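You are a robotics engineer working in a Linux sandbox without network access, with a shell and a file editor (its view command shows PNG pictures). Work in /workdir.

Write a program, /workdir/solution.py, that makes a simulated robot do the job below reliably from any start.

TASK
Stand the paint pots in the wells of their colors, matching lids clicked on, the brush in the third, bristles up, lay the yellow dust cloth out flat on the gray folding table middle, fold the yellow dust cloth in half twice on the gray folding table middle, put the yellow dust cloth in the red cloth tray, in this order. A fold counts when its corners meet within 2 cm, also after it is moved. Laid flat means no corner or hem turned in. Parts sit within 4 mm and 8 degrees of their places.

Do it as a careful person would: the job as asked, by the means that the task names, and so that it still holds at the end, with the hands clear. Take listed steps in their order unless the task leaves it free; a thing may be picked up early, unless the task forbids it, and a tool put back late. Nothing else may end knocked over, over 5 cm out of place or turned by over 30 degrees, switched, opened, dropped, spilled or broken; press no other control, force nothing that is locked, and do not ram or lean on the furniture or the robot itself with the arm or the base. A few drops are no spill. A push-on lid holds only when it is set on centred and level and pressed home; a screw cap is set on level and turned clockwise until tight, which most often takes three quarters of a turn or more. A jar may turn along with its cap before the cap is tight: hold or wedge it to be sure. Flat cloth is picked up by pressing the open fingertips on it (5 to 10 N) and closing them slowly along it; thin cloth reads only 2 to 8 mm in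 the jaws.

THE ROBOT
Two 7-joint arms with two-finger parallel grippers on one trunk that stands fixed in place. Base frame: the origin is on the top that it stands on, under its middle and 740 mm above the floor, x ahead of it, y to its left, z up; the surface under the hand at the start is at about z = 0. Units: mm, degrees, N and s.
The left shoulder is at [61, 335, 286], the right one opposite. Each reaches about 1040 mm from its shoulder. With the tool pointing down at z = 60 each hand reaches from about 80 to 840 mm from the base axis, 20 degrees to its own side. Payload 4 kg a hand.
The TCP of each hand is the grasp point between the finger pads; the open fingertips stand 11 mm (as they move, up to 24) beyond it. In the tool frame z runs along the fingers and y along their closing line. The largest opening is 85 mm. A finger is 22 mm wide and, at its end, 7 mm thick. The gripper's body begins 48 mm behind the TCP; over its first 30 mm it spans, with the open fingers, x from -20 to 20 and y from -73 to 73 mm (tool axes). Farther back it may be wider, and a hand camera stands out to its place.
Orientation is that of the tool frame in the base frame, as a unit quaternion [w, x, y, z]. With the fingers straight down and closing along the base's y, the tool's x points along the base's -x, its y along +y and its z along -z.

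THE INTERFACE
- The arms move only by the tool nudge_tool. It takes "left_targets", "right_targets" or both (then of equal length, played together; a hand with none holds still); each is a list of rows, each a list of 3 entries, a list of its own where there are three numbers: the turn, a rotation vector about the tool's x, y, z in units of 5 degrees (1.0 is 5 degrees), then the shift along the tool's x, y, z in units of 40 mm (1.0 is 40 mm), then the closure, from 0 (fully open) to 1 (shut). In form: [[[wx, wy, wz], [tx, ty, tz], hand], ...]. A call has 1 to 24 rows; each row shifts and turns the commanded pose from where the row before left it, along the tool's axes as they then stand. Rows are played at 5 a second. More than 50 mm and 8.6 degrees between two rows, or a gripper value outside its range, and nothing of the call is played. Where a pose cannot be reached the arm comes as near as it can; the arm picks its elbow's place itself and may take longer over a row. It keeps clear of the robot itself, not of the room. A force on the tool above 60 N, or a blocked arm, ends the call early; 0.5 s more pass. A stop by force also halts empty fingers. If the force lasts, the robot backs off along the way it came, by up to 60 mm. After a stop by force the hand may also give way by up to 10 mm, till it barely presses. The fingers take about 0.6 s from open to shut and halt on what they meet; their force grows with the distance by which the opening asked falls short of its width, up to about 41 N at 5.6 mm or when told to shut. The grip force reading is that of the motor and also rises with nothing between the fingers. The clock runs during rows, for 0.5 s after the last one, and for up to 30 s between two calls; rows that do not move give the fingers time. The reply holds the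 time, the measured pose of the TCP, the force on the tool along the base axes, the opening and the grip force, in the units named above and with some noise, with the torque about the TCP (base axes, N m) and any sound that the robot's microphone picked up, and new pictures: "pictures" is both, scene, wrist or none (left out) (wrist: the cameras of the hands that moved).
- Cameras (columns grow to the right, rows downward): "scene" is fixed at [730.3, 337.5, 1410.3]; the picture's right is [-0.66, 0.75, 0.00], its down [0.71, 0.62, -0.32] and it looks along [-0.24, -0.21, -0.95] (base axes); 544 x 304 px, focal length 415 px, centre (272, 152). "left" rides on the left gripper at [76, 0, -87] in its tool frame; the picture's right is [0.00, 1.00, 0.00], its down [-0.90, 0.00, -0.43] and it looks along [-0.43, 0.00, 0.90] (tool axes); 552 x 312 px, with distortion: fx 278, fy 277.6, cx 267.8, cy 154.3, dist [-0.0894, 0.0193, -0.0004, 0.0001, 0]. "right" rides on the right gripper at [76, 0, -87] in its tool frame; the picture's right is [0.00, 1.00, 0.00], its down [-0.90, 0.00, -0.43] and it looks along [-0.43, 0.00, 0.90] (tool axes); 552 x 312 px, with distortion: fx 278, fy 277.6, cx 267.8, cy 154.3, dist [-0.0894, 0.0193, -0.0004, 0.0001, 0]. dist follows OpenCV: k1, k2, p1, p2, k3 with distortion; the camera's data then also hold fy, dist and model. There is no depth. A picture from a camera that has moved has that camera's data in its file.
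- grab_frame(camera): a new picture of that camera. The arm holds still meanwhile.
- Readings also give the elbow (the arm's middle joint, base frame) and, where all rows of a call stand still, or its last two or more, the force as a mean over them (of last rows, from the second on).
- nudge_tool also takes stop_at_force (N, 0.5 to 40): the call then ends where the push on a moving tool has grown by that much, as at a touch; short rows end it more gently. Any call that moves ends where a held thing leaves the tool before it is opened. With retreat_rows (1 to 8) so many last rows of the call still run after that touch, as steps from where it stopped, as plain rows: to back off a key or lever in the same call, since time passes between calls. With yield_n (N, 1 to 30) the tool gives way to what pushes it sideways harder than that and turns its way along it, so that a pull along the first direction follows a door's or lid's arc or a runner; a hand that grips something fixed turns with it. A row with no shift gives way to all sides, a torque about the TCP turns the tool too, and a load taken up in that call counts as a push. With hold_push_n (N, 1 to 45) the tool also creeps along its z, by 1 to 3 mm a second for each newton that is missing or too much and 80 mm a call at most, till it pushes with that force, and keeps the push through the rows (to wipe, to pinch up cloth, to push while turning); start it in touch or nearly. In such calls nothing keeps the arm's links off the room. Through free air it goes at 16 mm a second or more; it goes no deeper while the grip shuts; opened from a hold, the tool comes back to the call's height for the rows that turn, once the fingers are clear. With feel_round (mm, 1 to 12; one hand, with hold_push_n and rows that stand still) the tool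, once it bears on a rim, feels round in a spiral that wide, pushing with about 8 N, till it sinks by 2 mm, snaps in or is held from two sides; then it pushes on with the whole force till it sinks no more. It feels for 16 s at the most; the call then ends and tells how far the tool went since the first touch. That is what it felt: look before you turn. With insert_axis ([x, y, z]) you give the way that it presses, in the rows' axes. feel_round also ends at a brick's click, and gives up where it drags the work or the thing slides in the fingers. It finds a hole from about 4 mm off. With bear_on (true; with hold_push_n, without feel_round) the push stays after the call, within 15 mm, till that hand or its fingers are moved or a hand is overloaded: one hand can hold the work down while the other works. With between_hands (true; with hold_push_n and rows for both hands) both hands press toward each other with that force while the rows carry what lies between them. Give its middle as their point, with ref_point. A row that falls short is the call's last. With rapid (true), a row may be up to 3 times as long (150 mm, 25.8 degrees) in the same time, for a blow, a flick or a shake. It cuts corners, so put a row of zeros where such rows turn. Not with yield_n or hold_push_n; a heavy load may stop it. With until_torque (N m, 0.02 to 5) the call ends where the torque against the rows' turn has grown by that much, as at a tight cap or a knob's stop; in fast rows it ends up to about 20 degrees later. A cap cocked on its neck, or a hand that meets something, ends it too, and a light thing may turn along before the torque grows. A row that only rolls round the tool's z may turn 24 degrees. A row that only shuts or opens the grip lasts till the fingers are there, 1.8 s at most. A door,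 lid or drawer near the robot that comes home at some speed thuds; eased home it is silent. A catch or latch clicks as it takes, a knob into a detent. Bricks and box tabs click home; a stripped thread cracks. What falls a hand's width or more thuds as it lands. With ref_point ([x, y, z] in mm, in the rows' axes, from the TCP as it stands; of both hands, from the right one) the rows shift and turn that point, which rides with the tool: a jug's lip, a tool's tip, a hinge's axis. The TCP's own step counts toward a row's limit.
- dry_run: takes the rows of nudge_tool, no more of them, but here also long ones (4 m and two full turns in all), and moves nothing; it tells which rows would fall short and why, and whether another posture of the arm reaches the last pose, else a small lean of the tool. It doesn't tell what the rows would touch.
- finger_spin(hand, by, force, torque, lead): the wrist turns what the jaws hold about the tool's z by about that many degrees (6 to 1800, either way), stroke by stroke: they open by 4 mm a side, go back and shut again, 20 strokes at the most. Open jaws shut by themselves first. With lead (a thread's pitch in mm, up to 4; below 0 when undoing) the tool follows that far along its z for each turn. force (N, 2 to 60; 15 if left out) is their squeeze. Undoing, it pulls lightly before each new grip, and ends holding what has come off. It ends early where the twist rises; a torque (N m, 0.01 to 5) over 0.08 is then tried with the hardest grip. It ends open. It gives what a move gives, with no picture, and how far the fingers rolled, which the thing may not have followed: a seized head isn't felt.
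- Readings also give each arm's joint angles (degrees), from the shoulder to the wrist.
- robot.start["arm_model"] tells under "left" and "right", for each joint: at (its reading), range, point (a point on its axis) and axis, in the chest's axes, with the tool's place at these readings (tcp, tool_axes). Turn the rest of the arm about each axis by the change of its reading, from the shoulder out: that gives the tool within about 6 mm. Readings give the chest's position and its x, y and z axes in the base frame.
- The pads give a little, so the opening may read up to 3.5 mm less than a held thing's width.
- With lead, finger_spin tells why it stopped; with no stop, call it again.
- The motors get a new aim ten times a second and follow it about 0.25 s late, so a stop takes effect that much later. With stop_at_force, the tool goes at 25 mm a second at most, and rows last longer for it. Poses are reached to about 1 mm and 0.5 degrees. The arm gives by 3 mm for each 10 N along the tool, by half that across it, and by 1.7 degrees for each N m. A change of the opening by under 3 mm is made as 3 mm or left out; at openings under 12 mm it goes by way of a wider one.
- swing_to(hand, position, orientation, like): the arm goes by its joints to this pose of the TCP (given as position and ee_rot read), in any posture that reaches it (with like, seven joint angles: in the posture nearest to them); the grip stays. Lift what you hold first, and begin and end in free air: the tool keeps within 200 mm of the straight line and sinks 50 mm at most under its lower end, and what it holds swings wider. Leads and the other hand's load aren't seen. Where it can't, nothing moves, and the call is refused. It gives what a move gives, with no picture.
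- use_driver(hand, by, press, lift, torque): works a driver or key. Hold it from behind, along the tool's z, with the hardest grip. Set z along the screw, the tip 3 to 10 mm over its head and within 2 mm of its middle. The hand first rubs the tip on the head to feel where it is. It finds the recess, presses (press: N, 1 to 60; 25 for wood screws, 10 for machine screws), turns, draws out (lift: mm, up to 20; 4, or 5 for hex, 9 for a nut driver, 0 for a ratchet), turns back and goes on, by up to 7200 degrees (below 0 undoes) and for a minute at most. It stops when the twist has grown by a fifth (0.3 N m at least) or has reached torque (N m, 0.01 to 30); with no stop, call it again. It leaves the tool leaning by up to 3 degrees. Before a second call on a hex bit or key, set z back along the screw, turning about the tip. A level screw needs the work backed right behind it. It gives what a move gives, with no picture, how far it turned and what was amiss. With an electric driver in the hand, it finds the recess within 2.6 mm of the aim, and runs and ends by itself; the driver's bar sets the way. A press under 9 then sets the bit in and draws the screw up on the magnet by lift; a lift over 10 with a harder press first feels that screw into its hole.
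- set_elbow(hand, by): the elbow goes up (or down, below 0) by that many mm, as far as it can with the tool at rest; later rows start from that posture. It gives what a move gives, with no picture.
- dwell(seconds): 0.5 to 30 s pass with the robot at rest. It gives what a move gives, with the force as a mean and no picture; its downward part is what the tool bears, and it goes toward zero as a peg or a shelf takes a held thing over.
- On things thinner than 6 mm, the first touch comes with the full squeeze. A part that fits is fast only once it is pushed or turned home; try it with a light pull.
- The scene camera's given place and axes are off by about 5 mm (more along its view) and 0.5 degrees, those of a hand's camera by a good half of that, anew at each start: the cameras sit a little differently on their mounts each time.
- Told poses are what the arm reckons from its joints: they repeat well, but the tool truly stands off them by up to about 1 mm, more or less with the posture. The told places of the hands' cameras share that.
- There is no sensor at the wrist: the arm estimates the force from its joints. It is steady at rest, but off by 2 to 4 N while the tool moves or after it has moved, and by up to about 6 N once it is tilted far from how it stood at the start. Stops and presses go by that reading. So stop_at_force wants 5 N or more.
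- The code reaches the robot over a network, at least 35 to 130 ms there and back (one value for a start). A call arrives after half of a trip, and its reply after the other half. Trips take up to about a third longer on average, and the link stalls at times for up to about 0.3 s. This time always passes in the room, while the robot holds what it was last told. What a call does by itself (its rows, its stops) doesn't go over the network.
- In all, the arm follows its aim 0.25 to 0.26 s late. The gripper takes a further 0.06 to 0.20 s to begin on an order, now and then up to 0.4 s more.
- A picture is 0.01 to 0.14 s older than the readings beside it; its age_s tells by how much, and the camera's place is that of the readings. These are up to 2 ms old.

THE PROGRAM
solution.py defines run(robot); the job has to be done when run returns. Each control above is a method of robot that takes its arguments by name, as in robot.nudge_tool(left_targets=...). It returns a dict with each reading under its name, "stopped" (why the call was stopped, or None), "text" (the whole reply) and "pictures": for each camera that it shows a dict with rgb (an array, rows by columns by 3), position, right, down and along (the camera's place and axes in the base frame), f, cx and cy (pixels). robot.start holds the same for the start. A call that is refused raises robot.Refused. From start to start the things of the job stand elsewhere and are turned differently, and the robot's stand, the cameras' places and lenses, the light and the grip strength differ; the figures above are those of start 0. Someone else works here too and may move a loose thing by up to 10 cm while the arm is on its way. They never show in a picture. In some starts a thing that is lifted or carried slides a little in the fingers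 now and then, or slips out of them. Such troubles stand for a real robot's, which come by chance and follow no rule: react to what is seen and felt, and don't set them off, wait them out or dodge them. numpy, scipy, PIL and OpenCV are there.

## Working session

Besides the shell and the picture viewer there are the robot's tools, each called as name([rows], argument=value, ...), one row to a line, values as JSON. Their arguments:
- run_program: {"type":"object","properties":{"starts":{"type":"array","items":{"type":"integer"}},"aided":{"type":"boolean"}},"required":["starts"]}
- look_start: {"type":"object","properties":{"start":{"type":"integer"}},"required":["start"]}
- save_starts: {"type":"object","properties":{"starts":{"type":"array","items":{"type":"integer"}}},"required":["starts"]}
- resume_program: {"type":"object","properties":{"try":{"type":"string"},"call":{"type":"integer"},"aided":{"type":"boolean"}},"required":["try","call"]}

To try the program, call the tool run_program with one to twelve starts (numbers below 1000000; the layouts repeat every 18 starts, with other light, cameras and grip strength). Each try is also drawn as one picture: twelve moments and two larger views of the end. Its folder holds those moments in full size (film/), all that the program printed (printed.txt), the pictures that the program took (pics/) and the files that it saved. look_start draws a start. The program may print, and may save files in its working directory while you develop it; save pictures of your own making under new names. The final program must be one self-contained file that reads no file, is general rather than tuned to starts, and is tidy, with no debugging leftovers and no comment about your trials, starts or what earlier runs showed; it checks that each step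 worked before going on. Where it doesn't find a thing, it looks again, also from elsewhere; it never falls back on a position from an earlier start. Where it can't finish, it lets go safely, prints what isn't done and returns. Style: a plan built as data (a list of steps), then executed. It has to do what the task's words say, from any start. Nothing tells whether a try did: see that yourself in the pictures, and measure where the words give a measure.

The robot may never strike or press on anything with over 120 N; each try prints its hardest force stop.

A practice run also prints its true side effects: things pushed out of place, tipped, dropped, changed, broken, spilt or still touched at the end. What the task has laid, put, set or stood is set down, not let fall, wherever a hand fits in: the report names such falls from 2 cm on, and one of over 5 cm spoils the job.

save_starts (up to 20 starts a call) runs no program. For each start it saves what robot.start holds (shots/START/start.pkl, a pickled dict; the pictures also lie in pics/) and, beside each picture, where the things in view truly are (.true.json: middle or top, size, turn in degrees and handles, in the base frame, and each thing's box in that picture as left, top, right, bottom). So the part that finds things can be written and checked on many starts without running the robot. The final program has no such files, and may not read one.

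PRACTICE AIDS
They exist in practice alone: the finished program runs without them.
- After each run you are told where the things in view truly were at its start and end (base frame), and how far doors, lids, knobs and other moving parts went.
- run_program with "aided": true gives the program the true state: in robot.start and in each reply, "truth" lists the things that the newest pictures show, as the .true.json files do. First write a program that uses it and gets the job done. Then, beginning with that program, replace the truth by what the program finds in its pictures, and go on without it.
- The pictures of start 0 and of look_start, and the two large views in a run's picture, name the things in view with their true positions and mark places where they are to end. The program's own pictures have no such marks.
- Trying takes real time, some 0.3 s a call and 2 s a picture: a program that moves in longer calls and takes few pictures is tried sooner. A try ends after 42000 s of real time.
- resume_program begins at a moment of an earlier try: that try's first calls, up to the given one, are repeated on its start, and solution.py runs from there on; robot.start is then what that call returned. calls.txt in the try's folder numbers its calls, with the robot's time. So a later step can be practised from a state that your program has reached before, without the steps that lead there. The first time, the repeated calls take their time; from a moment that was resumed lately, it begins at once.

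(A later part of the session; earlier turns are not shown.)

```bash
cd /workdir; cat src/f_sheet.py; cat src/c_sight.py
```

```text
# ---------------------------------------------------------------- seeing the cloth

CLOTH = np.array([333.0, 272.0])


def fit_line(points):
    """A point on the line through these points, its direction, and how far they stray from it."""
    dx, dy, x, y = cv2.fitLine(np.float32(points), cv2.DIST_HUBER, 0.7, 0.01, 0.01)[:, 0].astype(float)
    along = np.array([dx, dy]) * np.sign(np.array([dx, dy]) @ (points[-1] - points[0]))
    return np.array([x, y]), along, float(np.std((points - (x, y)) @ across(along)))


def crossing(first, second):
    normal = across(second[1])
    return first[0] + first[1] * ((second[0] - first[0]) @ normal) / (first[1] @ normal + 1e-9)


def side_lengths(corners):
    return np.linalg.norm(np.roll(corners, -1, 0) - corners, axis=1)


def is_yellow(colours):
    red, blue = colours[..., 1], colours[..., 2]
    return (blue < -0.52) & (red < 0.6) & (red < -0.45 * blue)


def wings(view, hand):
    """How far a cloth that is pinched across its middle reaches to either side of the jaws: mostly, and at the most."""
    tip, line = tip_of(hand.pose)[:2], unit(axes_of(hand.pose)[:2, 1])
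    out, aside, reaches = np.arange(40.0, 190), np.arange(-44.0, 45, 2), []
    for way in (line, -line):
        places = tip + out[:, None] * way + aside[:, None, None] * across(line)
        colours, seen = view.at(np.dstack([places, np.full(places.shape[:2], 3.0)]))
        cloth = opened(is_yellow(colours) & seen, 1)
        ends = [out[row].max() for row in cloth if row.sum() > 50]
        reaches.append(np.percentile(ends, (50, 92)) if len(ends) > 4 else (math.nan, math.nan))
    return np.array(reaches)


@dataclasses.dataclass(eq=False)
class Corner:
    """A point of the outline that may be one of the cloth's corners."""
    xy: np.ndarray
    sides: tuple                # the headings in which the outline leaves it, anticlockwise and clockwise
    index: int
    trust: float


class Sheet:
    """The cloth as one picture shows it from above: its outline runs anticlockwise, a point to each mm."""

    def __init__(self, view, near, reach=330, z=2.0):
        self.grid, colours, seen = view.plan(z, near, reach, 1.0)
        self.shade = colours[..., 0]
        red, blue = colours[..., 1], colours[..., 2]
        yellow = is_yellow(colours) & seen
        sheen = (blue < -0.27) & (red < -0.5 * blue) & (red > 0) & (self.shade > 0) & seen
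        sheen &= closed(yellow, 12) | closed(yellow | opened(sheen & ~yellow, 4), 5)
        found = blobs(opened(closed(yellow | sheen, 2), 2), 2500)
        if not found:
            raise Trouble("the cloth is not in sight")
        self.mask = ndimage.binary_fill_holes(found[0])
        border = max(cv2.findContours(self.mask.astype(np.uint8), cv2.RETR_EXTERNAL, cv2.CHAIN_APPROX_NONE)[0], key=len)[:, 0]
        self.whole = ndimage.minimum_filter(seen, 9, mode="constant")[border[:, 1], border[:, 0]].mean() > 0.985
        points = ndimage.gaussian_filter1d(self.grid[border[:, 1], border[:, 0]], 1.5, axis=0, mode="wrap")
        points = points[::int(np.sign(cv2.contourArea(np.float32(points), True)))]
        run = np.r_[0, np.cumsum(np.linalg.norm(np.diff(points, axis=0), axis=1))]
        self.outline = np.array([np.interp(np.arange(run[-1]), run, column) for column in points.T]).T
        self.area, self.centre = float(self.mask.sum()), self.grid[self.mask].mean(0)

    def stretch(self, first, last):
        return self.outline.take(np.arange(first, last), 0, mode="wrap")

    def quad(self):
        """The four-sided figure that fits the outline; its first side is a long one."""
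        box = rectangle(*box_round(self.outline))[::-1]
        box = np.roll(box, int(apart(box[0], box[1]) < apart(box[1], box[2])), 0)
        lines = []
        for a, b in zip(box, np.roll(box, -1, 0)):
            along, depth = ((self.outline - a) @ np.c_[unit(b - a), across(unit(b - a))]).T
            mine = (depth < 45) & (along > 14) & (along < apart(a, b) - 14)
            lines.append(fit_line(self.outline[mine][np.argsort(along[mine])]) if mine.sum() > 20 else (a, unit(b - a)))
        return np.array([crossing(lines[i - 1], lines[i]) for i in range(4)])

    def strays(self):
        """How far the outline strays from its four-sided figure, in mm: along the sides, and at each corner."""
        quad = self.quad()
        sides = np.array([block(a, b, 0, 0) for a, b in zip(quad, np.roll(quad, 1, 0))])
        reach, off = np.linalg.norm(self.outline[:, None] - quad, axis=2), plan_gap(self.outline, sides).min(1)
        return off[reach.min(1) > 30].max(), np.maximum(reach.min(0) - 2, (off[:, None] * (reach <= 30)).max(0))

    def flaws(self, size):
        """How far the outline is from a rectangle of this size, in mm: in length, in width, along its sides, at its corners."""
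        along, corners = self.strays()
        return np.r_[abs(side_lengths(self.quad()).reshape(2, 2) - size).max(0), along, corners.max()]

    def fits(self, size, *limits):
        return bool(np.all(self.flaws(size) < limits))

    @property
    def folded(self):
        """Whether it is small and square like a cloth that is folded."""
        return self.area < 0.6 * np.prod(CLOTH) and self.area > 0.88 * np.prod(box_round(self.outline)[2:])

    def roughness(self, region):
        """The steepest changes of shade within a region, in per cent for each mm."""
        slopes = np.hypot(*np.gradient(cv2.GaussianBlur(self.shade, (0, 0), 1.8)))
        return 100 * float(np.percentile(slopes[region], 97)) if region.any() else math.inf

    def inside(self, margin):
        return cv2.distanceTransform(self.mask.astype(np.uint8), cv2.DIST_L2, 3) > margin

    def corners(self):
        """The outline's points that look most like a corner lying flat: sharp, square, straight-sided and smooth."""
        before, after = (np.roll(self.outline, step, 0) - self.outline for step in (14, -14))
        angles = np.degrees(np.arctan2(after[:, 0] * before[:, 1] - after[:, 1] * before[:, 0], (after * before).sum(1))) % 360
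        inside, corners = self.inside(4), []
        for i in np.flatnonzero((angles == ndimage.minimum_filter1d(angles, 41, mode="wrap")) & (angles < 135)):
            first, second = fit_line(self.stretch(i - 30, i - 4)), fit_line(self.stretch(i + 5, i + 31))
            angle = 180 - wrap(bearing(second[1]) - bearing(first[1]))
            blunt = min(apart(crossing(first, second), self.outline[i]), 8.0)
            inward = bearing(second[1] - first[1])
            rough = self.roughness(inside & (np.linalg.norm(self.grid - self.outline[i], axis=2) < 42))
            doubt = ((angle - 90) / 22) ** 2 + (max(0.0, blunt - 2) / 2.5) ** 2 + ((first[2] + second[2]) / 1.2) ** 2 \
                + min(3.0, (rough / 2.5) ** 2)
            corners.append(Corner(self.outline[i] - heading(inward) * min(blunt, 2.5),
                                  (bearing(second[1]), bearing(-first[1])), i, math.exp(-doubt / 2)))
        return sorted(corners, key=lambda corner: -corner.trust)

    def hem_end(self, index, trust, last):
        """A plain point of the outline, to stand in for the first or the last corner of a hem."""
        along = bearing(fit_line(self.stretch(index - 15, index + 16))[1]) + 90 * last
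        return Corner(self.outline[index % len(self.outline)], (along, along + 90), index, trust)

    def hems(self):
        """Stretches of the outline that may each be one hem: how likely that is, its two ends, and its true length."""
        corners, round_it, hems = self.corners()[:6], len(self.outline), []
        pairs = list(itertools.permutations(corners, 2))
        for corner, (length, trust) in itertools.product(corners[:3], ((220, 0.04), (190, 0.02), (160, 0.008))):
            pairs += [(corner, self.hem_end(corner.index + length, trust, True)),
                      (self.hem_end(corner.index - length, trust, False), corner)]
        before, after = (np.roll(self.outline, step, 0) for step in (40, -40))
        chords = (after - before) / np.linalg.norm(after - before, axis=1, keepdims=True)
        dents = ((self.outline - before) * chords[:, ::-1] * [-1, 1]).sum(1)
        for a, b in pairs:
            gap, length = apart(a.xy, b.xy), (b.index - a.index) % round_it
            if gap < 110 or length > 420:
                continue
            side = CLOTH[int(length < 305)]
            dent = max(0.0, dents.take(np.arange(a.index + 25, a.index + length - 25), mode="wrap").max() - 3)
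            between = max([0.0] + [corner.trust for corner in corners if 20 < (corner.index - a.index) % round_it < length - 20])
            worth = math.sqrt(max(a.trust, 0.005) * max(b.trust, 0.005)) * min(1.0, length / 200) ** 2 \
                + 0.3 * math.exp(-((gap - side) / 16) ** 2) * (length < gap * 1.04 and a in corners and b in corners)
            worth *= (1.0 if side == CLOTH[1] else 0.6 * math.exp(-(max(0, length - 345) / 30) ** 2)) \
                / (1 + (dent / 9) ** 2) / (1 + (between / 0.25) ** 2)
            hems.append((worth, a, b, side if min(a.trust, b.trust) > 0.1 and length > 160 else min(side, length)))
        return hems


# ---------------------------------------------------------------- pictures
# A colour is three logarithms, taken against the table's own gray: brightness, red over green, blue over green.

PALETTE = {name: (np.array(mean), np.array(spread)) for name, (mean, spread) in {
    "table": ((-0.05, 0.0, 0.0), (0.4, 0.04, 0.04)),
    "white": ((0.2, 0.02, -0.02), (0.4, 0.06, 0.06)),
    "green": ((-0.35, -0.26, -0.22), (0.5, 0.09, 0.1)),
    "cream": ((0.25, 0.08, -0.15), (0.4, 0.05, 0.06)),
    "wood": ((-0.68, 0.31, -0.21), (0.35, 0.1, 0.09)),
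    "handle": ((-0.15, 0.26, -0.48), (0.4, 0.09, 0.15)),
    "bristles": ((-0.85, 0.18, -0.18), (0.4, 0.07, 0.08)),
    "red": ((-0.6, 0.98, -0.25), (0.6, 0.28, 0.2)),
    "yellow": ((-0.4, 0.24, -1.3), (1.0, 0.12, 0.38))}.items()}


def likeness(colours, name):
    mean, spread = PALETTE[name]
    return np.exp(-0.25 * ((((colours - mean) / spread) ** 2).sum(-1)) ** 1.5 / 2)


def sample(image, pixels):
    """The picture's values at these columns and rows."""
    count = pixels.size // 2
    table = np.resize(np.float32(pixels), (count // 256 + 1, 256, 2))
    values = cv2.remap(image, table, None, cv2.INTER_LINEAR, borderMode=cv2.BORDER_CONSTANT)
    return values.reshape((-1,) + image.shape[2:])[:count].reshape(pixels.shape[:-1] + image.shape[2:])


class View:
    """A picture of a hand's camera. The mount is how the camera is truly turned (degrees) and shifted."""

    def __init__(self, picture, opening, mount, gray):
        self.told_place = np.array(picture["position"], float)
        self.told_axes = Rotation.from_matrix(np.array([picture[axis] for axis in ("right", "down", "along")]).T).as_matrix()
        self.focal = np.array([picture["f"], picture.get("fy", picture["f"])])
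        self.centre = np.array([picture["cx"], picture["cy"]])
        self.dist = np.array(picture.get("dist", np.zeros(5)), float)
        self.rgb = cv2.GaussianBlur(picture["rgb"].astype(np.float32), (0, 0), 0.7)
        self.mount(mount)
        self.balance(gray)
        self.clear = self.past_fingers(opening)

    def mount(self, mount):
        self.axes = self.told_axes @ Rotation.from_rotvec(mount[:3], degrees=True).as_matrix()
        self.place = self.told_place + self.told_axes @ mount[3:]

    def balance(self, gray):
        self.light = self.rgb / np.float32(gray)
        logs = np.log(self.light + 0.02)
        self.colours = np.dstack([logs[..., 1], logs[..., 0] - logs[..., 1], logs[..., 2] - logs[..., 1]])

    def past_fingers(self, opening):
        """1 where neither the picture's border nor the camera's own hand is in the way."""
        clear = np.zeros(self.rgb.shape[:2], np.uint8)
        clear[2:-2, 2:-2] = 1
        tip, half = tip_reach(opening), opening / 2
        c, s = heading(CAMERA_TILT)
        boxes = (((14, half - 2.5, half + 11, tip + 3), (14, half - 2.5, half + 11, tip - 40)),
                 ((15, half + 4, half + 17, tip - 9), (17, half + 2, half + 22, tip - 42)),
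                 ((19, half + 1, half + 23, tip - 42), (23, 0, half / 2 + 50, -70)))
        for side, box in itertools.product((-1, 1), boxes):
            points = np.array([(sign * x, side * y, z) for x, *ys, z in box for y in ys for sign in (-1, 1)])
            local = (points - CAMERA_PLACE) @ np.array([[0, 1, 0], [-c, 0, -s], [-s, 0, c]]).T
            cv2.fillConvexPoly(clear, cv2.convexHull(self.lens(local, 3.0).round().astype(np.int32)), 0)
        return clear.astype(np.float32)

    def lens(self, local, widest=1.7):
        k1, k2, p1, p2, k3 = self.dist
        flat = local[..., :2] / np.maximum(local[..., 2:], 1.0)
        x, y = flat[..., 0], flat[..., 1]
        r2 = np.minimum(x * x + y * y, widest)
        gain = 1 + r2 * (k1 + r2 * (k2 + r2 * k3))
        bent = np.stack([x * gain + 2 * p1 * x * y + p2 * (r2 + 2 * x * x),
                         y * gain + 2 * p2 * x * y + p1 * (r2 + 2 * y * y)], -1)
        return np.clip(bent * self.focal + self.centre, -3000, 3000)

    def pixels(self, points):
        return self.lens((points - self.place) @ self.axes)

    def at(self, points):
        """The colours at these places, and whether they are in sight."""
        pixels = self.pixels(points)
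        return sample(self.colours, pixels), sample(self.clear, pixels) > 0.99

    def plan(self, z, centre, reach, step):
        """The picture laid onto a level plane: the grid's places, their colours, and whether they are in sight."""
        line = np.arange(-reach, reach + step / 2, step)
        grid = np.stack(np.meshgrid(centre[0] + line, centre[1] + line, [z], indexing="ij"), -1)[:, :, 0]
        return grid[..., :2], *self.at(grid)

    def edges(self, points, inward, names, reach):
        """Looks for edges across an outline. Gives each point's pixel, the way across, and the edge strengths along it.

        An edge counts as far as the colour that is named lies on its inward side."""
        pixels = self.pixels(points)
        normals = self.pixels(points + inward[:, 0]) - pixels
        tangents = self.pixels(points + inward[:, 1]) - pixels
        tangents /= np.maximum(np.linalg.norm(tangents, axis=1, keepdims=True), 1e-9)
        square = tangents[:, ::-1] * [-1, 1]
        normals = square * np.sign((square * normals).sum(1, keepdims=True))
        line = pixels[:, None] + normals[:, None] * np.arange(-reach - 1, reach + 3.1, 0.5)[:, None]
        light = sum(sample(self.light, line + tangents[:, None] * aside) for aside in (-1.5, 0, 1.5)) / 3
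        step = light[:, 4:-4] - light[:, :-8]
        shade = step.mean(-1, keepdims=True)
        strength = np.sqrt(shade[..., 0] ** 2 + 4 * ((step - shade) ** 2).sum(-1))
        inside, clear = sample(self.colours, line[:, 7:-1]), sample(self.clear, line)
        for name in set(names) - {None}:
            named = np.array([other == name for other in names])
            strength[named] *= ndimage.maximum_filter1d(likeness(inside[named], name), 7, axis=1) ** 0.5
            if name == "white":
                strength[named] *= shade[named, :, 0] > 0
        return pixels, normals, strength * (clear[:, :-8] * clear[:, 8:] > 0.99)


class Outline:
    """Points on a thing's edges, each with a step inward and a step along the edge, and the colour inside."""

    def __init__(self):
        self.points, self.steps, self.names = np.zeros((0, 3)), np.zeros((0, 2, 3)), []

    def add(self, points, inward, along, name):
        points = np.reshape(points, (-1, 3))
        steps = np.stack([np.broadcast_to(step, points.shape) for step in (inward, along)], 1)
        self.points, self.steps = np.vstack([self.points, points]), np.vstack([self.steps, steps])
        self.names += [name] * len(points)
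        return self

    def arc(self, centre, radius, name, side, degrees=(0, 360), count=40):
        """The named colour lies outside (side is 1), inside (-1), above (2) or below (-2)."""
        angles = np.radians(degrees[0] + (np.arange(count) + 0.5) / count * (degrees[1] - degrees[0]))
        out = np.c_[np.cos(angles), np.sin(angles), 0 * angles]
        return self.add(centre + out * radius, out * side if abs(side) == 1 else (0, 0, side / 2),
                        np.cross((0, 0, 1), out), name)

    def line(self, a, b, inward, name, count):
        return self.add(np.linspace(a, b, count + 2)[1:-1], inward, unit(np.subtract(b, a)), name)

    def placed(self, place):
        """The points and steps for a place: x, y, z, and a turn as a rotation vector in degrees."""
        turn = Rotation.from_rotvec(place[3:], degrees=True).as_matrix().T
        return self.points @ turn + place[:3], self.steps @ turn


def find_edges(view, outline, place, reach):
    """The nearest good edge for each point of the outline: its pixel, the way across it, and its weight."""
    pixels, normals, strength = view.edges(*outline.placed(place), outline.names, reach)
    offsets = np.linspace(-reach, reach, strength.shape[1])
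    best = np.argmax(np.minimum(strength, 0.3 + strength / 8) * np.exp(-(offsets / reach) ** 2), 1)
    rows, inner = np.arange(len(best)), np.clip(best, 2, len(offsets) - 3)
    inner = np.clip(inner + np.argmax([strength[rows, inner + k] for k in (-1, 0, 1)], 0) - 1, 1, len(offsets) - 2)
    before, peak, after = (strength[rows, inner + k] for k in (-1, 0, 1))
    shift = np.clip((after - before) / np.maximum(2 * (2 * peak - before - after), 1e-6), -1, 1)
    weight = np.clip((peak - 0.04) / 0.1, 0, 1) * (peak >= np.maximum(before, after))
    return pixels + normals * (offsets[inner] + shift / 2)[:, None], normals, weight


def fit_outline(view, outline, place, moves, reaches=(6, 3, 2)):
    """Moves an outline onto the picture's edges. Each row of moves is a likely change of its place.

    Gives the new place and the share of the points in sight that found an edge."""
    amounts = np.zeros(len(moves))
    for reach in reaches:
        found, normals, weight = find_edges(view, outline, place + amounts @ moves, reach)

        def misses(trial):
            return ((view.pixels(outline.placed(place + trial @ moves)[0]) - found) * normals).sum(1)

        for _ in range(3):
            miss = misses(amounts)
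            slopes = np.array([(misses(amounts + step) - miss) / 0.01 for step in np.eye(len(moves)) * 0.01])
            pull = slopes * weight / (1 + (miss / (reach / 4)) ** 2)
            amounts = amounts - np.linalg.solve(pull @ slopes.T + np.eye(len(moves)), pull @ miss + amounts)
    best = place + amounts @ moves
    seen = view.at(outline.placed(best)[0])[1]
    return best, float((weight * (abs(misses(amounts)) < 1.0)).sum() / max(seen.sum(), len(seen) / 3))


def search_outline(view, outline, places, reach=1.5):
    """These places, with those first at which the outline meets the most edges."""
    return sorted(places, key=lambda place: -np.minimum(
        view.edges(*outline.placed(place), outline.names, reach)[2].max(1), 0.25).sum())
```

```bash
cd /workdir; cat src/d_things.py; cat src/dev.py src/dev2.py src/x13.py
```

```text
# ---------------------------------------------------------------- finding the things that keep their shape

SLIDES = np.array([[3.0, 0, 0, 0, 0, 0], [0, 3.0, 0, 0, 0, 0]])
SLIDES_AND_TURN = np.vstack([SLIDES, [0, 0, 0, 0, 0, 3.0]])


def level(xy, z=0.0, yaw=0.0):
    return np.array([xy[0], xy[1], z, 0, 0, yaw], float)


def rectangle(centre, course, length, width):
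    return np.asarray(centre) + spun(np.array([[1, 1], [1, -1], [-1, -1], [-1, 1]]) * [length / 2, width / 2], course)


def blobs(mask, least):
    """The connected parts of a mask that have at least so many cells, the largest first."""
    count, labels, stats, _ = cv2.connectedComponentsWithStats(mask.astype(np.uint8))
    return [labels == i for i in sorted(range(1, count), key=lambda i: -stats[i, 4]) if stats[i, 4] >= least]


def disc(radius):
    return cv2.getStructuringElement(cv2.MORPH_ELLIPSE, (2 * radius + 1,) * 2)


def opened(mask, radius):
    return cv2.morphologyEx(mask.astype(np.uint8), cv2.MORPH_OPEN, disc(radius)) > 0


def closed(mask, radius):
    return cv2.morphologyEx(mask.astype(np.uint8), cv2.MORPH_CLOSE, disc(radius)) > 0


def box_round(points):
    """The least rectangle round these points: its centre, the heading of its long side, its length and width."""
    centre, (a, b), angle = cv2.minAreaRect(np.float32(points))
    return np.array(centre), angle + 90 * (a < b), max(a, b), min(a, b)


class Box:
    """A thing with a rectangular outline that lies on the table; its yaw is the heading of its long side."""
    COLOUR, LENGTH, WIDTH, TOP = None, 0.0, 0.0, 0.0

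    def __init__(self):
        self.xy, self.yaw = None, 0.0

    @property
    def place(self):
        return level(self.xy, 0, self.yaw)

    def outline(self, view, place):
        outline, corners = Outline(), rectangle((0, 0), 0, self.LENGTH, self.WIDTH)
        camera = spun(view.place[:2] - place[:2], -place[5])
        for a, b in zip(corners, np.roll(corners, -1, 0)):
            out = unit(across(b - a))
            z = 0.0 if (camera - a) @ out > 0 else self.TOP
            outline.line(np.r_[a, z], np.r_[b, z], np.r_[-out, 0], self.COLOUR, int(apart(a, b) / 7))
        return outline

    def guesses(self, view, near, reach):
        """Places at which something of its colour and size lies."""
        grid, colours, seen = view.plan(self.TOP, near, reach, 3.0)
        coloured = opened((likeness(colours, self.COLOUR) > 0.4) & seen, 1)
        for blob in blobs(closed(coloured, 3), self.LENGTH * self.WIDTH / 60)[:3]:
            centre, course, length, width = box_round(grid[blob])
            for turn, (long, wide) in itertools.product((0, 180), ((length, width), (width, length))):
                if 0.55 < long / self.LENGTH < 1.3 and 0.65 < wide / self.WIDTH < 1 + 45 / self.WIDTH:
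                    yaw = course + turn + 90 * (long < wide)
                    for u, v in itertools.product((0, -0.5, 0.5), repeat=2):
                        yield level(centre + spun((u * (long - self.LENGTH), v * (wide - self.WIDTH)), yaw), 0, yaw)

    def find(self, view, near=None, reach=260):
        """Follows it from where it was, else seeks it by its colour; tells whether it was seen."""
        def fit(place):
            return fit_outline(view, self.outline(view, place), place, SLIDES_AND_TURN, (8, 4, 2))

        place, share = fit(self.place) if self.xy is not None else (None, 0.0)
        if share < 0.55:
            guesses = list(self.guesses(view, self.xy if near is None else near, reach))
            if self.xy is not None:
                guesses += [level(self.xy + shift, 0, self.yaw) for shift in np.mgrid[-32:33:8, -32:33:8].reshape(2, -1).T]
            if guesses:
                guesses = search_outline(view, self.outline(view, guesses[0]), guesses, 4)
                place, share = max((place, share), *map(fit, guesses[:3]), key=lambda found: found[1])
        if share > 0.35:
            self.xy, self.yaw = place[:2], wrap(place[5])
        return share > 0.35


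class Tray(Box):
    name = "tray"
    COLOUR, LENGTH, WIDTH, TOP = "red", 225.0, 195.0, 30.0
    INSIDE, FLOOR = np.array([214.0, 184.0]), 4.0

    @property
    def blocks(self):
        corners = rectangle(self.xy, self.yaw, self.LENGTH - 5, self.WIDTH - 5)
        return [block(a, b, 3, self.TOP) for a, b in zip(corners, np.roll(corners, 1, 0))]


class Holder(Box):
    """The block with the three wells; its yaw is the heading from the brush's well to the others."""
    name = "pot holder"
    COLOUR, LENGTH, WIDTH, TOP = "wood", 186.0, 80.0, 22.0
    FLOOR = 5.0
    WELLS = {"handle": ((-65.0, -8.0), 12.0), "green": ((-5.0, -8.0), 23.0), "cream": ((61.0, -8.0), 23.0)}

    def well(self, colour):
        return self.xy + spun(self.WELLS[colour][0], self.yaw)

    @property
    def blocks(self):
        return [block(self.xy + spun((-73, v), self.yaw), self.xy + spun((73, v), self.yaw), 24, self.TOP)
                for v in (-20, 20)]

    def outline(self, view, place):
        outline = super().outline(view, place)
        for colour, (middle, radius) in self.WELLS.items():
            outline.arc(np.r_[middle, self.TOP], radius, "wood", 1, count=30)
            label = rectangle((middle[0], 28), 0, 50, 18)
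            for a, b in zip(label, np.roll(label, -1, 0)) if colour != "handle" else ():
                outline.line(np.r_[a, self.TOP], np.r_[b, self.TOP], np.r_[unit(across(b - a)), 0], "wood",
                             int(apart(a, b) / 6))
        return outline

    def calibrate(self, views):
        """How the camera truly sits on the hand, from pictures of the holder from several sides; and the miss in mm."""
        records = []
        for view in views:
            if self.find(view):
                outline = self.outline(view, self.place)
                place, _ = fit_outline(view, outline, self.place, np.diag([3.0, 3, 4, 1, 1, 1]), (4, 2))
                records.append((view, outline, *find_edges(view, outline, place, 2)))
        spreads = np.r_[[0.3] * 3, [2.5] * 3, [50.0] * 3, 0.5, [0.4, 0.4, 0.4, 0.05, 0.05, 0.05] * len(records)]

        def misses(trial):
            values, parts = trial * spreads, []
            for i, (view, outline, found, normals, weight) in enumerate(records):
                view.mount(values[:6])
                place = self.place + level(values[6:8], values[9], values[8]) + values[10 + 6 * i:16 + 6 * i]
                miss = ((view.pixels(outline.placed(place)[0]) - found) * normals).sum(1)
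                parts.append(np.arcsinh(miss / 0.3) * weight * 0.4)
            return np.concatenate([trial, *parts])

        best = optimize.least_squares(misses, np.zeros(len(spreads)), max_nfev=12).x * spreads
        return best[:6], float(abs(best[10:]).max()) if len(records) > 2 else math.inf


class Part:
    """A round thing that stands on its end. Its place is that of the middle of its underside."""
    WIDTH, HEIGHT, GRIP, SQUEEZE = 0.0, 0.0, 0.0, 4.5       # the fingertips take it GRIP above its underside
    RINGS, WALLS, PATCHES, LEAST_MATCH = (), (), (), 0.6

    def __init__(self, name, colour):
        self.name, self.colour = name, colour
        self.xy, self.foot = None, 0.0

    @property
    def place(self):
        return level(self.xy, self.foot)

    @property
    def blocks(self):
        return [block(self.xy, self.xy, self.WIDTH / 2, self.foot + self.HEIGHT)]

    def outline(self, view, place, hidden=0.0):
        """Its edges above some height. A ring shows on its near side, on its far side, or all round."""
        camera = Rotation.from_rotvec(place[3:], degrees=True).inv().apply(view.place - place[:3])
        facing, outline = bearing(camera), Outline()
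        half = math.degrees(math.acos(min(1.0, self.WIDTH / 2 / np.linalg.norm(camera[:2]))))
        spans = {"near": (-0.8 * half, 0.8 * half), "far": (half, 360 - half), "all": (0, 360)}
        for z, radius, shows, name, side in self.RINGS:
            count = int(np.ptp(spans[shows]) * math.sqrt(radius) / 34)
            if z >= hidden and count:
                outline.arc((0, 0, z), radius, name or self.colour, side, np.add(spans[shows], facing), count)
        for (low, high, name), side in itertools.product(self.WALLS, (-half, half)):
            out = np.r_[heading(facing + side), 0]
            if half > 40 and low[0] >= hidden:
                outline.line(out * low[1] + (0, 0, low[0]), out * high[1] + (0, 0, high[0]), -out, name or self.colour,
                             int((high[0] - low[0]) / 5))
        return outline

    def fit(self, view, place, moves=SLIDES, hidden=0.0, search=(3, 3)):
        """Its place near this one and the share of its edges that show; sought up to so many likely changes away."""
        def refine(start):
            start, _ = fit_outline(view, self.outline(view, start, hidden), start, moves, (5,))
            return fit_outline(view, self.outline(view, start, hidden), start, moves, (3, 2))

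        found = refine(place)
        if found[1] < 0.8:
            steps = itertools.product(*[np.arange(-reach, reach + 0.1, 0.6) for reach in search])
            starts = [place + np.array(step) @ moves[:2] for step in steps]
            starts = search_outline(view, self.outline(view, place, hidden), starts, 2)
            found = max(found, *map(refine, starts[:3]), key=lambda result: result[1])
        return found

    def match(self, view, places, foot=0.0):
        """How well its colours show, were it to stand at each of these places; and the share of it that is in sight."""
        toward = view.place[:2] - places
        distance = np.linalg.norm(toward, axis=1, keepdims=True) + 1e-6
        toward, slant = (toward / distance)[:, None], distance[:, 0] / (view.place[2] - foot)
        score, weights, sight = 0.0, 1e-6, []
        for z, radius, degrees, name, weight, upright in self.PATCHES:
            angles = np.radians(np.linspace(*degrees, 7))[:, None]
            xy = places[:, None] + radius * (toward * np.cos(angles) + toward[..., ::-1] * [-1, 1] * np.sin(angles))
            colours, seen = view.at(np.dstack([xy, np.full(xy.shape[:2], foot + z)]))
            share = weight * (np.clip(slant * 3, 0, 1) if upright else 1)
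            score = score + share * (likeness(colours, name or self.colour) * seen).sum(1) / np.maximum(seen.sum(1), 1)
            weights = weights + np.maximum(share, 0)
            sight.append(seen.mean(1))
        return score / weights, np.mean(sight, 0)


class Pot(Part):
    WIDTH, HEIGHT, GRIP = 44.0, 50.0, 24.0
    RINGS = ((50, 21.7, "far", "white", -1), (50, 19.8, "all", "white", 1), (38, 22.2, "near", None, -2),
             (12.3, 22.2, "near", None, 2), (1, 22.0, "near", "white", 2))
    WALLS = (((13, 22.2), (37, 22.2), None),)
    PATCHES = ((50, 5, (-150, 150), None, 0.5, False), (50, 14, (-80, 80), None, 1, False),
               (25, 22, (-50, 50), None, 1.5, True), (46, 21.5, (-60, 60), "white", 1, False),
               (46, 21.5, (-60, 60), None, -1, False), (50, 21, (80, 280), "white", 0.5, False),
               (50, 27, (95, 265), None, -1, False), (0, 28, (-85, 85), None, -1, False))


class Lid(Part):
    WIDTH, HEIGHT, GRIP, SQUEEZE = 51.0, 13.0, 2.5, 7.0
    DEPTH, LEAST_MATCH = 8.0, 0.72
    RINGS = ((13, 25.3, "far", None, -1), (0, 25.3, "near", None, 2))
    PATCHES = ((13, 8, (-150, 150), None, 1, False), (13, 16, (-154, 154), None, 1, False),
               (13, 22, (-77, 77), None, 1, False), (13, 22, (103, 257), None, 1, False),
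               (13, 30, (95, 265), None, -1, False), (0, 31, (-85, 85), None, -1, False))


class Brush(Part):
    WIDTH, HEIGHT, GRIP, SQUEEZE = 20.0, 92.0, 40.0, 5.0
    RINGS = ((0, 10.4, "near", "handle", 2), (53, 9.7, "near", "handle", -2), (70.5, 9.0, "near", "bristles", 2),
             (92, 10.3, "far", "bristles", -1))
    WALLS = (((4, 10.8), (30, 10.8), "handle"), ((30, 10.8), (52, 9.7), "handle"), ((71, 8.8), (91, 10.3), "bristles"))
    PATCHES = ((92, 3, (-150, 150), "bristles", 1, False), (92, 7, (-150, 150), "bristles", 1, False),
               (14, 10, (-40, 40), "handle", 1, True), (38, 10, (-40, 40), "handle", 1, True),
               (92, 16, (80, 280), "bristles", -1, False), (0, 17, (-100, 100), "bristles", -0.5, False),
               (0, 17, (-100, 100), "handle", -0.5, False))


def sightings(part, views, grid, foot):
    """The places on a grid at which a part shows best in these pictures, each with its score."""
    total, count = np.zeros(len(grid)), np.zeros(len(grid))
    z, _, _, name, *_ = part.PATCHES[0]
    likely = np.zeros(len(grid), bool)
    for view, offset in itertools.product(views, ((0, 0), (12, 0), (-12, 0))):
        colours, seen = view.at(np.c_[grid + offset, np.full(len(grid), foot + z)])
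        likely |= (likeness(colours, name or part.colour) > 0.3) & seen
    for view in views if likely.any() else ():
        score, sight = part.match(view, grid[likely], foot)
        total[likely] += score * (sight > 0.75)
        count[likely] += sight > 0.75
    scores, found = total / np.maximum(count, 1), []
    while scores.max() > 0.15 and len(found) < 3:
        best = np.argmax(scores)
        found.append((float(scores[best]), grid[best]))
        scores[np.linalg.norm(grid - grid[best], axis=1) < 45] = 0
    return found


def table_edge(views, axis, stretch):
    """Where the table ends toward the base's x (axis 0) or y (1), seen along this stretch of the other axis."""
    depth, side = np.arange(380.0, 900, 2), np.linspace(*stretch, 60)
    points = np.zeros((len(side), len(depth), 3))
    points[..., axis], points[..., 1 - axis] = depth, side[:, None]
    steps, counts = 0.0, 0.0
    for view in views:
        colours, seen = view.at(points)
        gray = likeness(ndimage.uniform_filter1d(colours, 5, axis=0), "table")
        inner, outer = (ndimage.uniform_filter1d(gray, 9, axis=1, origin=origin) for origin in (4, -4))
        sharp = np.minimum(np.linalg.norm(np.roll(colours, 1, 1) - np.roll(colours, -1, 1), axis=2), 0.4)
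        seen = ndimage.minimum_filter1d(seen, 19, axis=1)
        steps, counts = steps + ((inner - outer + 2 * sharp) * seen).sum(0), counts + seen.sum(0)
    scores = steps / (counts + 8)
    return depth[np.argmax(scores)] if scores.max() > 0.6 else None

# ---------------------------------------------------------------- DEV
import pickle, time, os, sys, traceback
np.set_printoptions(precision=1, suppress=True, linewidth=200)
_play, _swing = Body.play, Body.swing
START = int(os.getcwd().split('start')[-1].split('_')[0]) if 'start' in os.getcwd().split('/')[-1] else -1
def log(*a):
    with open('log.txt', 'a') as f: _print(*a, file=f)
_print = print
def print(*a):
    log('PRINT', *a); _print(*a)
def _state(self, h, want):
    log('    ', h.side[0], ' '.join(f'{v:.1f}' for v in h.pose), '| err', ' '.join(f'{v:.1f}' for v in (h.pose - want)[:4]), '| F', ' '.join(f'{v:.1f}' for v in h.force), '| T', ' '.join(f'{v:.2f}' for v in np.array(self.reply[h.side + '_ft_torque']) @ axes_of(h.pose)), '| q', *np.degrees(h.joints).round().astype(int))
def _text(self):
    extra = [l for l in self.reply['text'].split('\n') if not l.startswith(('left', 'right', 'chest', 'clock', 'stopped', 'stops so'))]
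    if extra: log('     TEXT', extra)
def _who(n=2):
    f, names = sys._getframe(n), []
    while f and len(names) < 3: names.append(f.f_code.co_name); f = f.f_back
    return '<'.join(names)
def _logged(self, path, **o):
    t = time.time(); want = dict(zip(path.hands, path.ends()))
    r = _play(self, path, **o)
    log(f"[{self.reply['clock']:.1f}] {_who()} rows {len(path.rows[path.hands[0]])-1} real {time.time()-t:.0f} {o or ''} {(r or '')[:110]}")
    for h in path.hands: _state(self, h, want[h])
    _text(self)
    return r
def _swung(self, hand, goal):
    t = time.time(); r = _swing(self, hand, goal)
    log(f"[{self.reply['clock']:.1f}] SWING real {time.time()-t:.0f} {r or ''}"); _state(self, hand, goal); _text(self)
    return r
_arrived = Body.arrived
def _elbowed(self, goals):
    q = {h: h.joints.copy() for h in goals}; t = self.reply['clock']; r = _arrived(self, goals)
    if t != self.reply['clock'] or not r: log(f"[{self.reply['clock']:.1f}] ELBOW", '' if r else 'ASTRAY', *[f'{h.side} {np.degrees(q[h]).round()} -> {np.degrees(h.joints).round()}' for h in goals])
    return r
Body.play, Body.swing, Body.arrived = _logged, _swung, _elbowed
SHOTS = []
class Spy:
    """keeps every picture with the truth beside it"""
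    def __init__(self, robot): self.r = robot; self.scene = None; self.tag = ''
    def __getattr__(self, n): return getattr(self.r, n)
    def grab_frame(self, camera):
        r = self.r.grab_frame(camera=camera); T = {t['name']: t for t in r.get('truth', [])}; sc = self.scene
        sh = dict(n=len(SHOTS), tag=self.tag or _who(3), camera=camera, pic=r['pictures'][camera], truth=T, opening={h.side: h.opening for h in sc.body.hands}, poses={h.side: h.pose.copy() for h in sc.body.hands},
                  mount=sc.mount.copy(), gray=sc.gray, pose=sc.hand.pose.copy(), clock=sc.body.reply['clock'])
        SHOTS.append(dict(truth=T, tag=sh['tag'])); self.tag = ''
        with open('shots.pk', 'ab') as f: pickle.dump(sh, f)
        c = T.get('yellow dust cloth')
        log('SHOT', sh['n'], sh['tag'], *(('CLOTH', np.array(c['own_corners']).astype(int).tolist(), 'open', c['lies_open'], 'top', c['top_z']) if c else ()))
        return r
def spied(robot):
    spy = Spy(robot); init = Scene.__init__
    def __init__(self, body): init(self, body); spy.scene = self
    Scene.__init__ = __init__
    return spy
def last(name):
    return next((s['truth'][name] for s in SHOTS[::-1] if name in s['truth']), None)
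class Cap(BaseException): pass
_run, _take = run, Body.take
def _capped(self, reply):
    r = _take(self, reply)
    if reply['clock'] > CAP: raise Cap()
    return r
Body.take = _capped
LAY = {}
def cloth_line(tag):
    c = SHOTS[-1]['truth'].get('yellow dust cloth')
    if not c: return f'{tag} no truth'
    C = np.array(c['own_corners']); d = lambda i, j: int(round(np.linalg.norm(C[i] - C[j])))
    D = {f'{i}{j}': d(i, j) for i, j in ((0, 3), (1, 2), (0, 1), (2, 3), (0, 2), (1, 3))}
    if max(D.values()) < 90:
        ds = f'SPREAD {max(D.values())}'
        if len(LAY.get('order', ())) == 4:
            R = C[LAY['order']]; C = R; ds += f" T{LAY['top']}"
            if 'frame' in LAY: X = ((R[:, :2] - R[1, :2]) @ LAY['frame']).round().astype(int); ds += f' OB,IT,OT-IB {X[[0, 2, 3]].tolist()}'.replace(', ', ',')
    else: ds = ' '.join(f'{k}:{v}' for k, v in D.items() if (v < 70 or min(D.values()) >= 70) and (c['lies_open'] < .8 or k not in ('02', '13')))
    return f"{tag} n{len(SHOTS) - 1} open {c['lies_open']} top {c['top_z']:.0f} z {str(C[:, 2].astype(int).tolist()).replace(' ', '')} {ds}"
def watch(cls, name, shoot=None, show=None, before=None):
    f = getattr(cls, name)
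    def g(self, *a, **k):
        if before: before(self, *a)
        r = f(self, *a, **k)
        cams = shoot(self, *a) if shoot else ()
        for cam in cams:
            self.body.robot.tag = name; self.body.robot.grab_frame(camera=cam)
        log('EV', round(self.body.reply['clock']), name, show(self, r, *a) if show else '', cloth_line('|') if cams or name == 'see' else '')
        return r
    setattr(cls, name, g)
def _sheet(self, s, *a):
    size = CLOTH if s.area > 60000 or a[0] > 400 else HALF if s.area > 34000 else QUARTER; l = s.flaws(size).round().astype(int); q = s.quad(); L = side_lengths(q).round().astype(int).tolist()
    return f"{'' if s.whole else 'PART '}{L} w{s.flaws(size)[2]:.1f} c{s.flaws(size)[3]:.1f}".replace(', ', ',')
def _at(grips):
    c = last('yellow dust cloth'); C = np.array(c['own_corners'])[:, :2] if c else np.zeros((4, 2))
    return ' '.join(f'{np.argmin(d)}@{d.min():.0f}' for g in grips for d in [np.linalg.norm(C - g.xy, axis=1)])
def _before(self, fl, force, *more):
    h = fl.hold; c = last('yellow dust cloth'); LAY['at'] = _at(h.grips) if isinstance(h, Lay) else ''
    if not isinstance(h, Lay) and c:
        C = np.array(c['own_corners'])[:, :2]; k = fl.part(0)[0]; u = heading(fl.course - (k[5, 3] - k[0, 3])); back = [i for i in range(4) if (C[i] - C.mean(0)) @ u < 0]
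        if force < 12: LAY['top'] = back
        else:
            top = LAY['top']; LAY['order'] = [i for t, b in ((1, 0), (0, 0), (0, 1), (1, 1)) for i in range(4) if (i in top) == t and (i in back) == b]
            u = heading(fl.course); toward = unit(tip_of(fl.part(0)[1][-1])[:2] - tip_of(k[-1])[:2]); LAY['frame'] = np.c_[u, toward]
_both = lambda s, fl, *a: [h.side for h in fl.keys]
_open = lambda s, r, fl, *a: str([h.opening for h in fl.keys])
watch(ClothWork, 'see', show=_sheet)
watch(ClothHandler, 'pinch', lambda s, fl, f: _both(s, fl) if isinstance(fl.hold, Lay) else (), before=_before, show=lambda s, r, fl, f: f'{"" if isinstance(fl.hold, Lay) else "F1 " if f < 12 else "F2 "}{r} {"".join(h.side[0] for h in fl.keys)} o{fl.hold.grips[0].opening:.0f} {LAY["at"]} span {fl.hold.span:.0f} cost {fl.cost:.0f} at {fl.shape.mean(0).round().astype(int)} c{fl.course:.0f}')
watch(ClothWork, 'wings', show=lambda s, r, fl: str(r.round().tolist()).replace('.0', '').replace(' ', '') + cloth_line(' |'))
watch(ClothHandler, 'glide', lambda s, fl: _both(s, fl)[:1], show=_open)
watch(ClothHandler, 'put_back')
watch(ClothHandler, 'change_span', show=lambda s, r, fl, g: f'taut {fl.hold.span + g:.0f} gain {g:.0f}')
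watch(ClothWork, 'gapes', show=lambda s, r, h: f'{r} {[(is_yellow(v.colours) * v.clear).mean() for v in [s.scene.shoot(h)]][0]:.3f}' + cloth_line(' |'))
watch(ClothWork, 'smooth_corners')
watch(ClothHandler, 'drag', before=lambda *a: LAY.pop('frame', 0))
_out = Body.play_out
def _outed(self, path):
    r = _out(self, path); who = _who(2)
    if who.startswith('stow') and tip_of(path.ends()[0])[2] < 60:
        for h in path.hands: self.robot.tag = 'in ' + who.split('<')[0]; self.robot.grab_frame(camera=h.side)
        log('EV', who.split('<')[0], [h.opening for h in path.hands], 'LEFT' if r else '', cloth_line('|'))
    elif r: log('EV left the tool', who)
    return r
Body.play_out = _outed
def run(robot):
    vary(LIST.index(START) if START in LIST else 0)
    try: _run(spied(robot))
    except Cap: log('EV CAP'); _print('CAP')
    except Exception: log('CRASH', traceback.format_exc()); _print('CRASH')
LIST = [83, 85, 86, 87, 89, 90, 91, 92, 93, 94, 95, 96]
CAP = 900
def vary(V):
    pass
```

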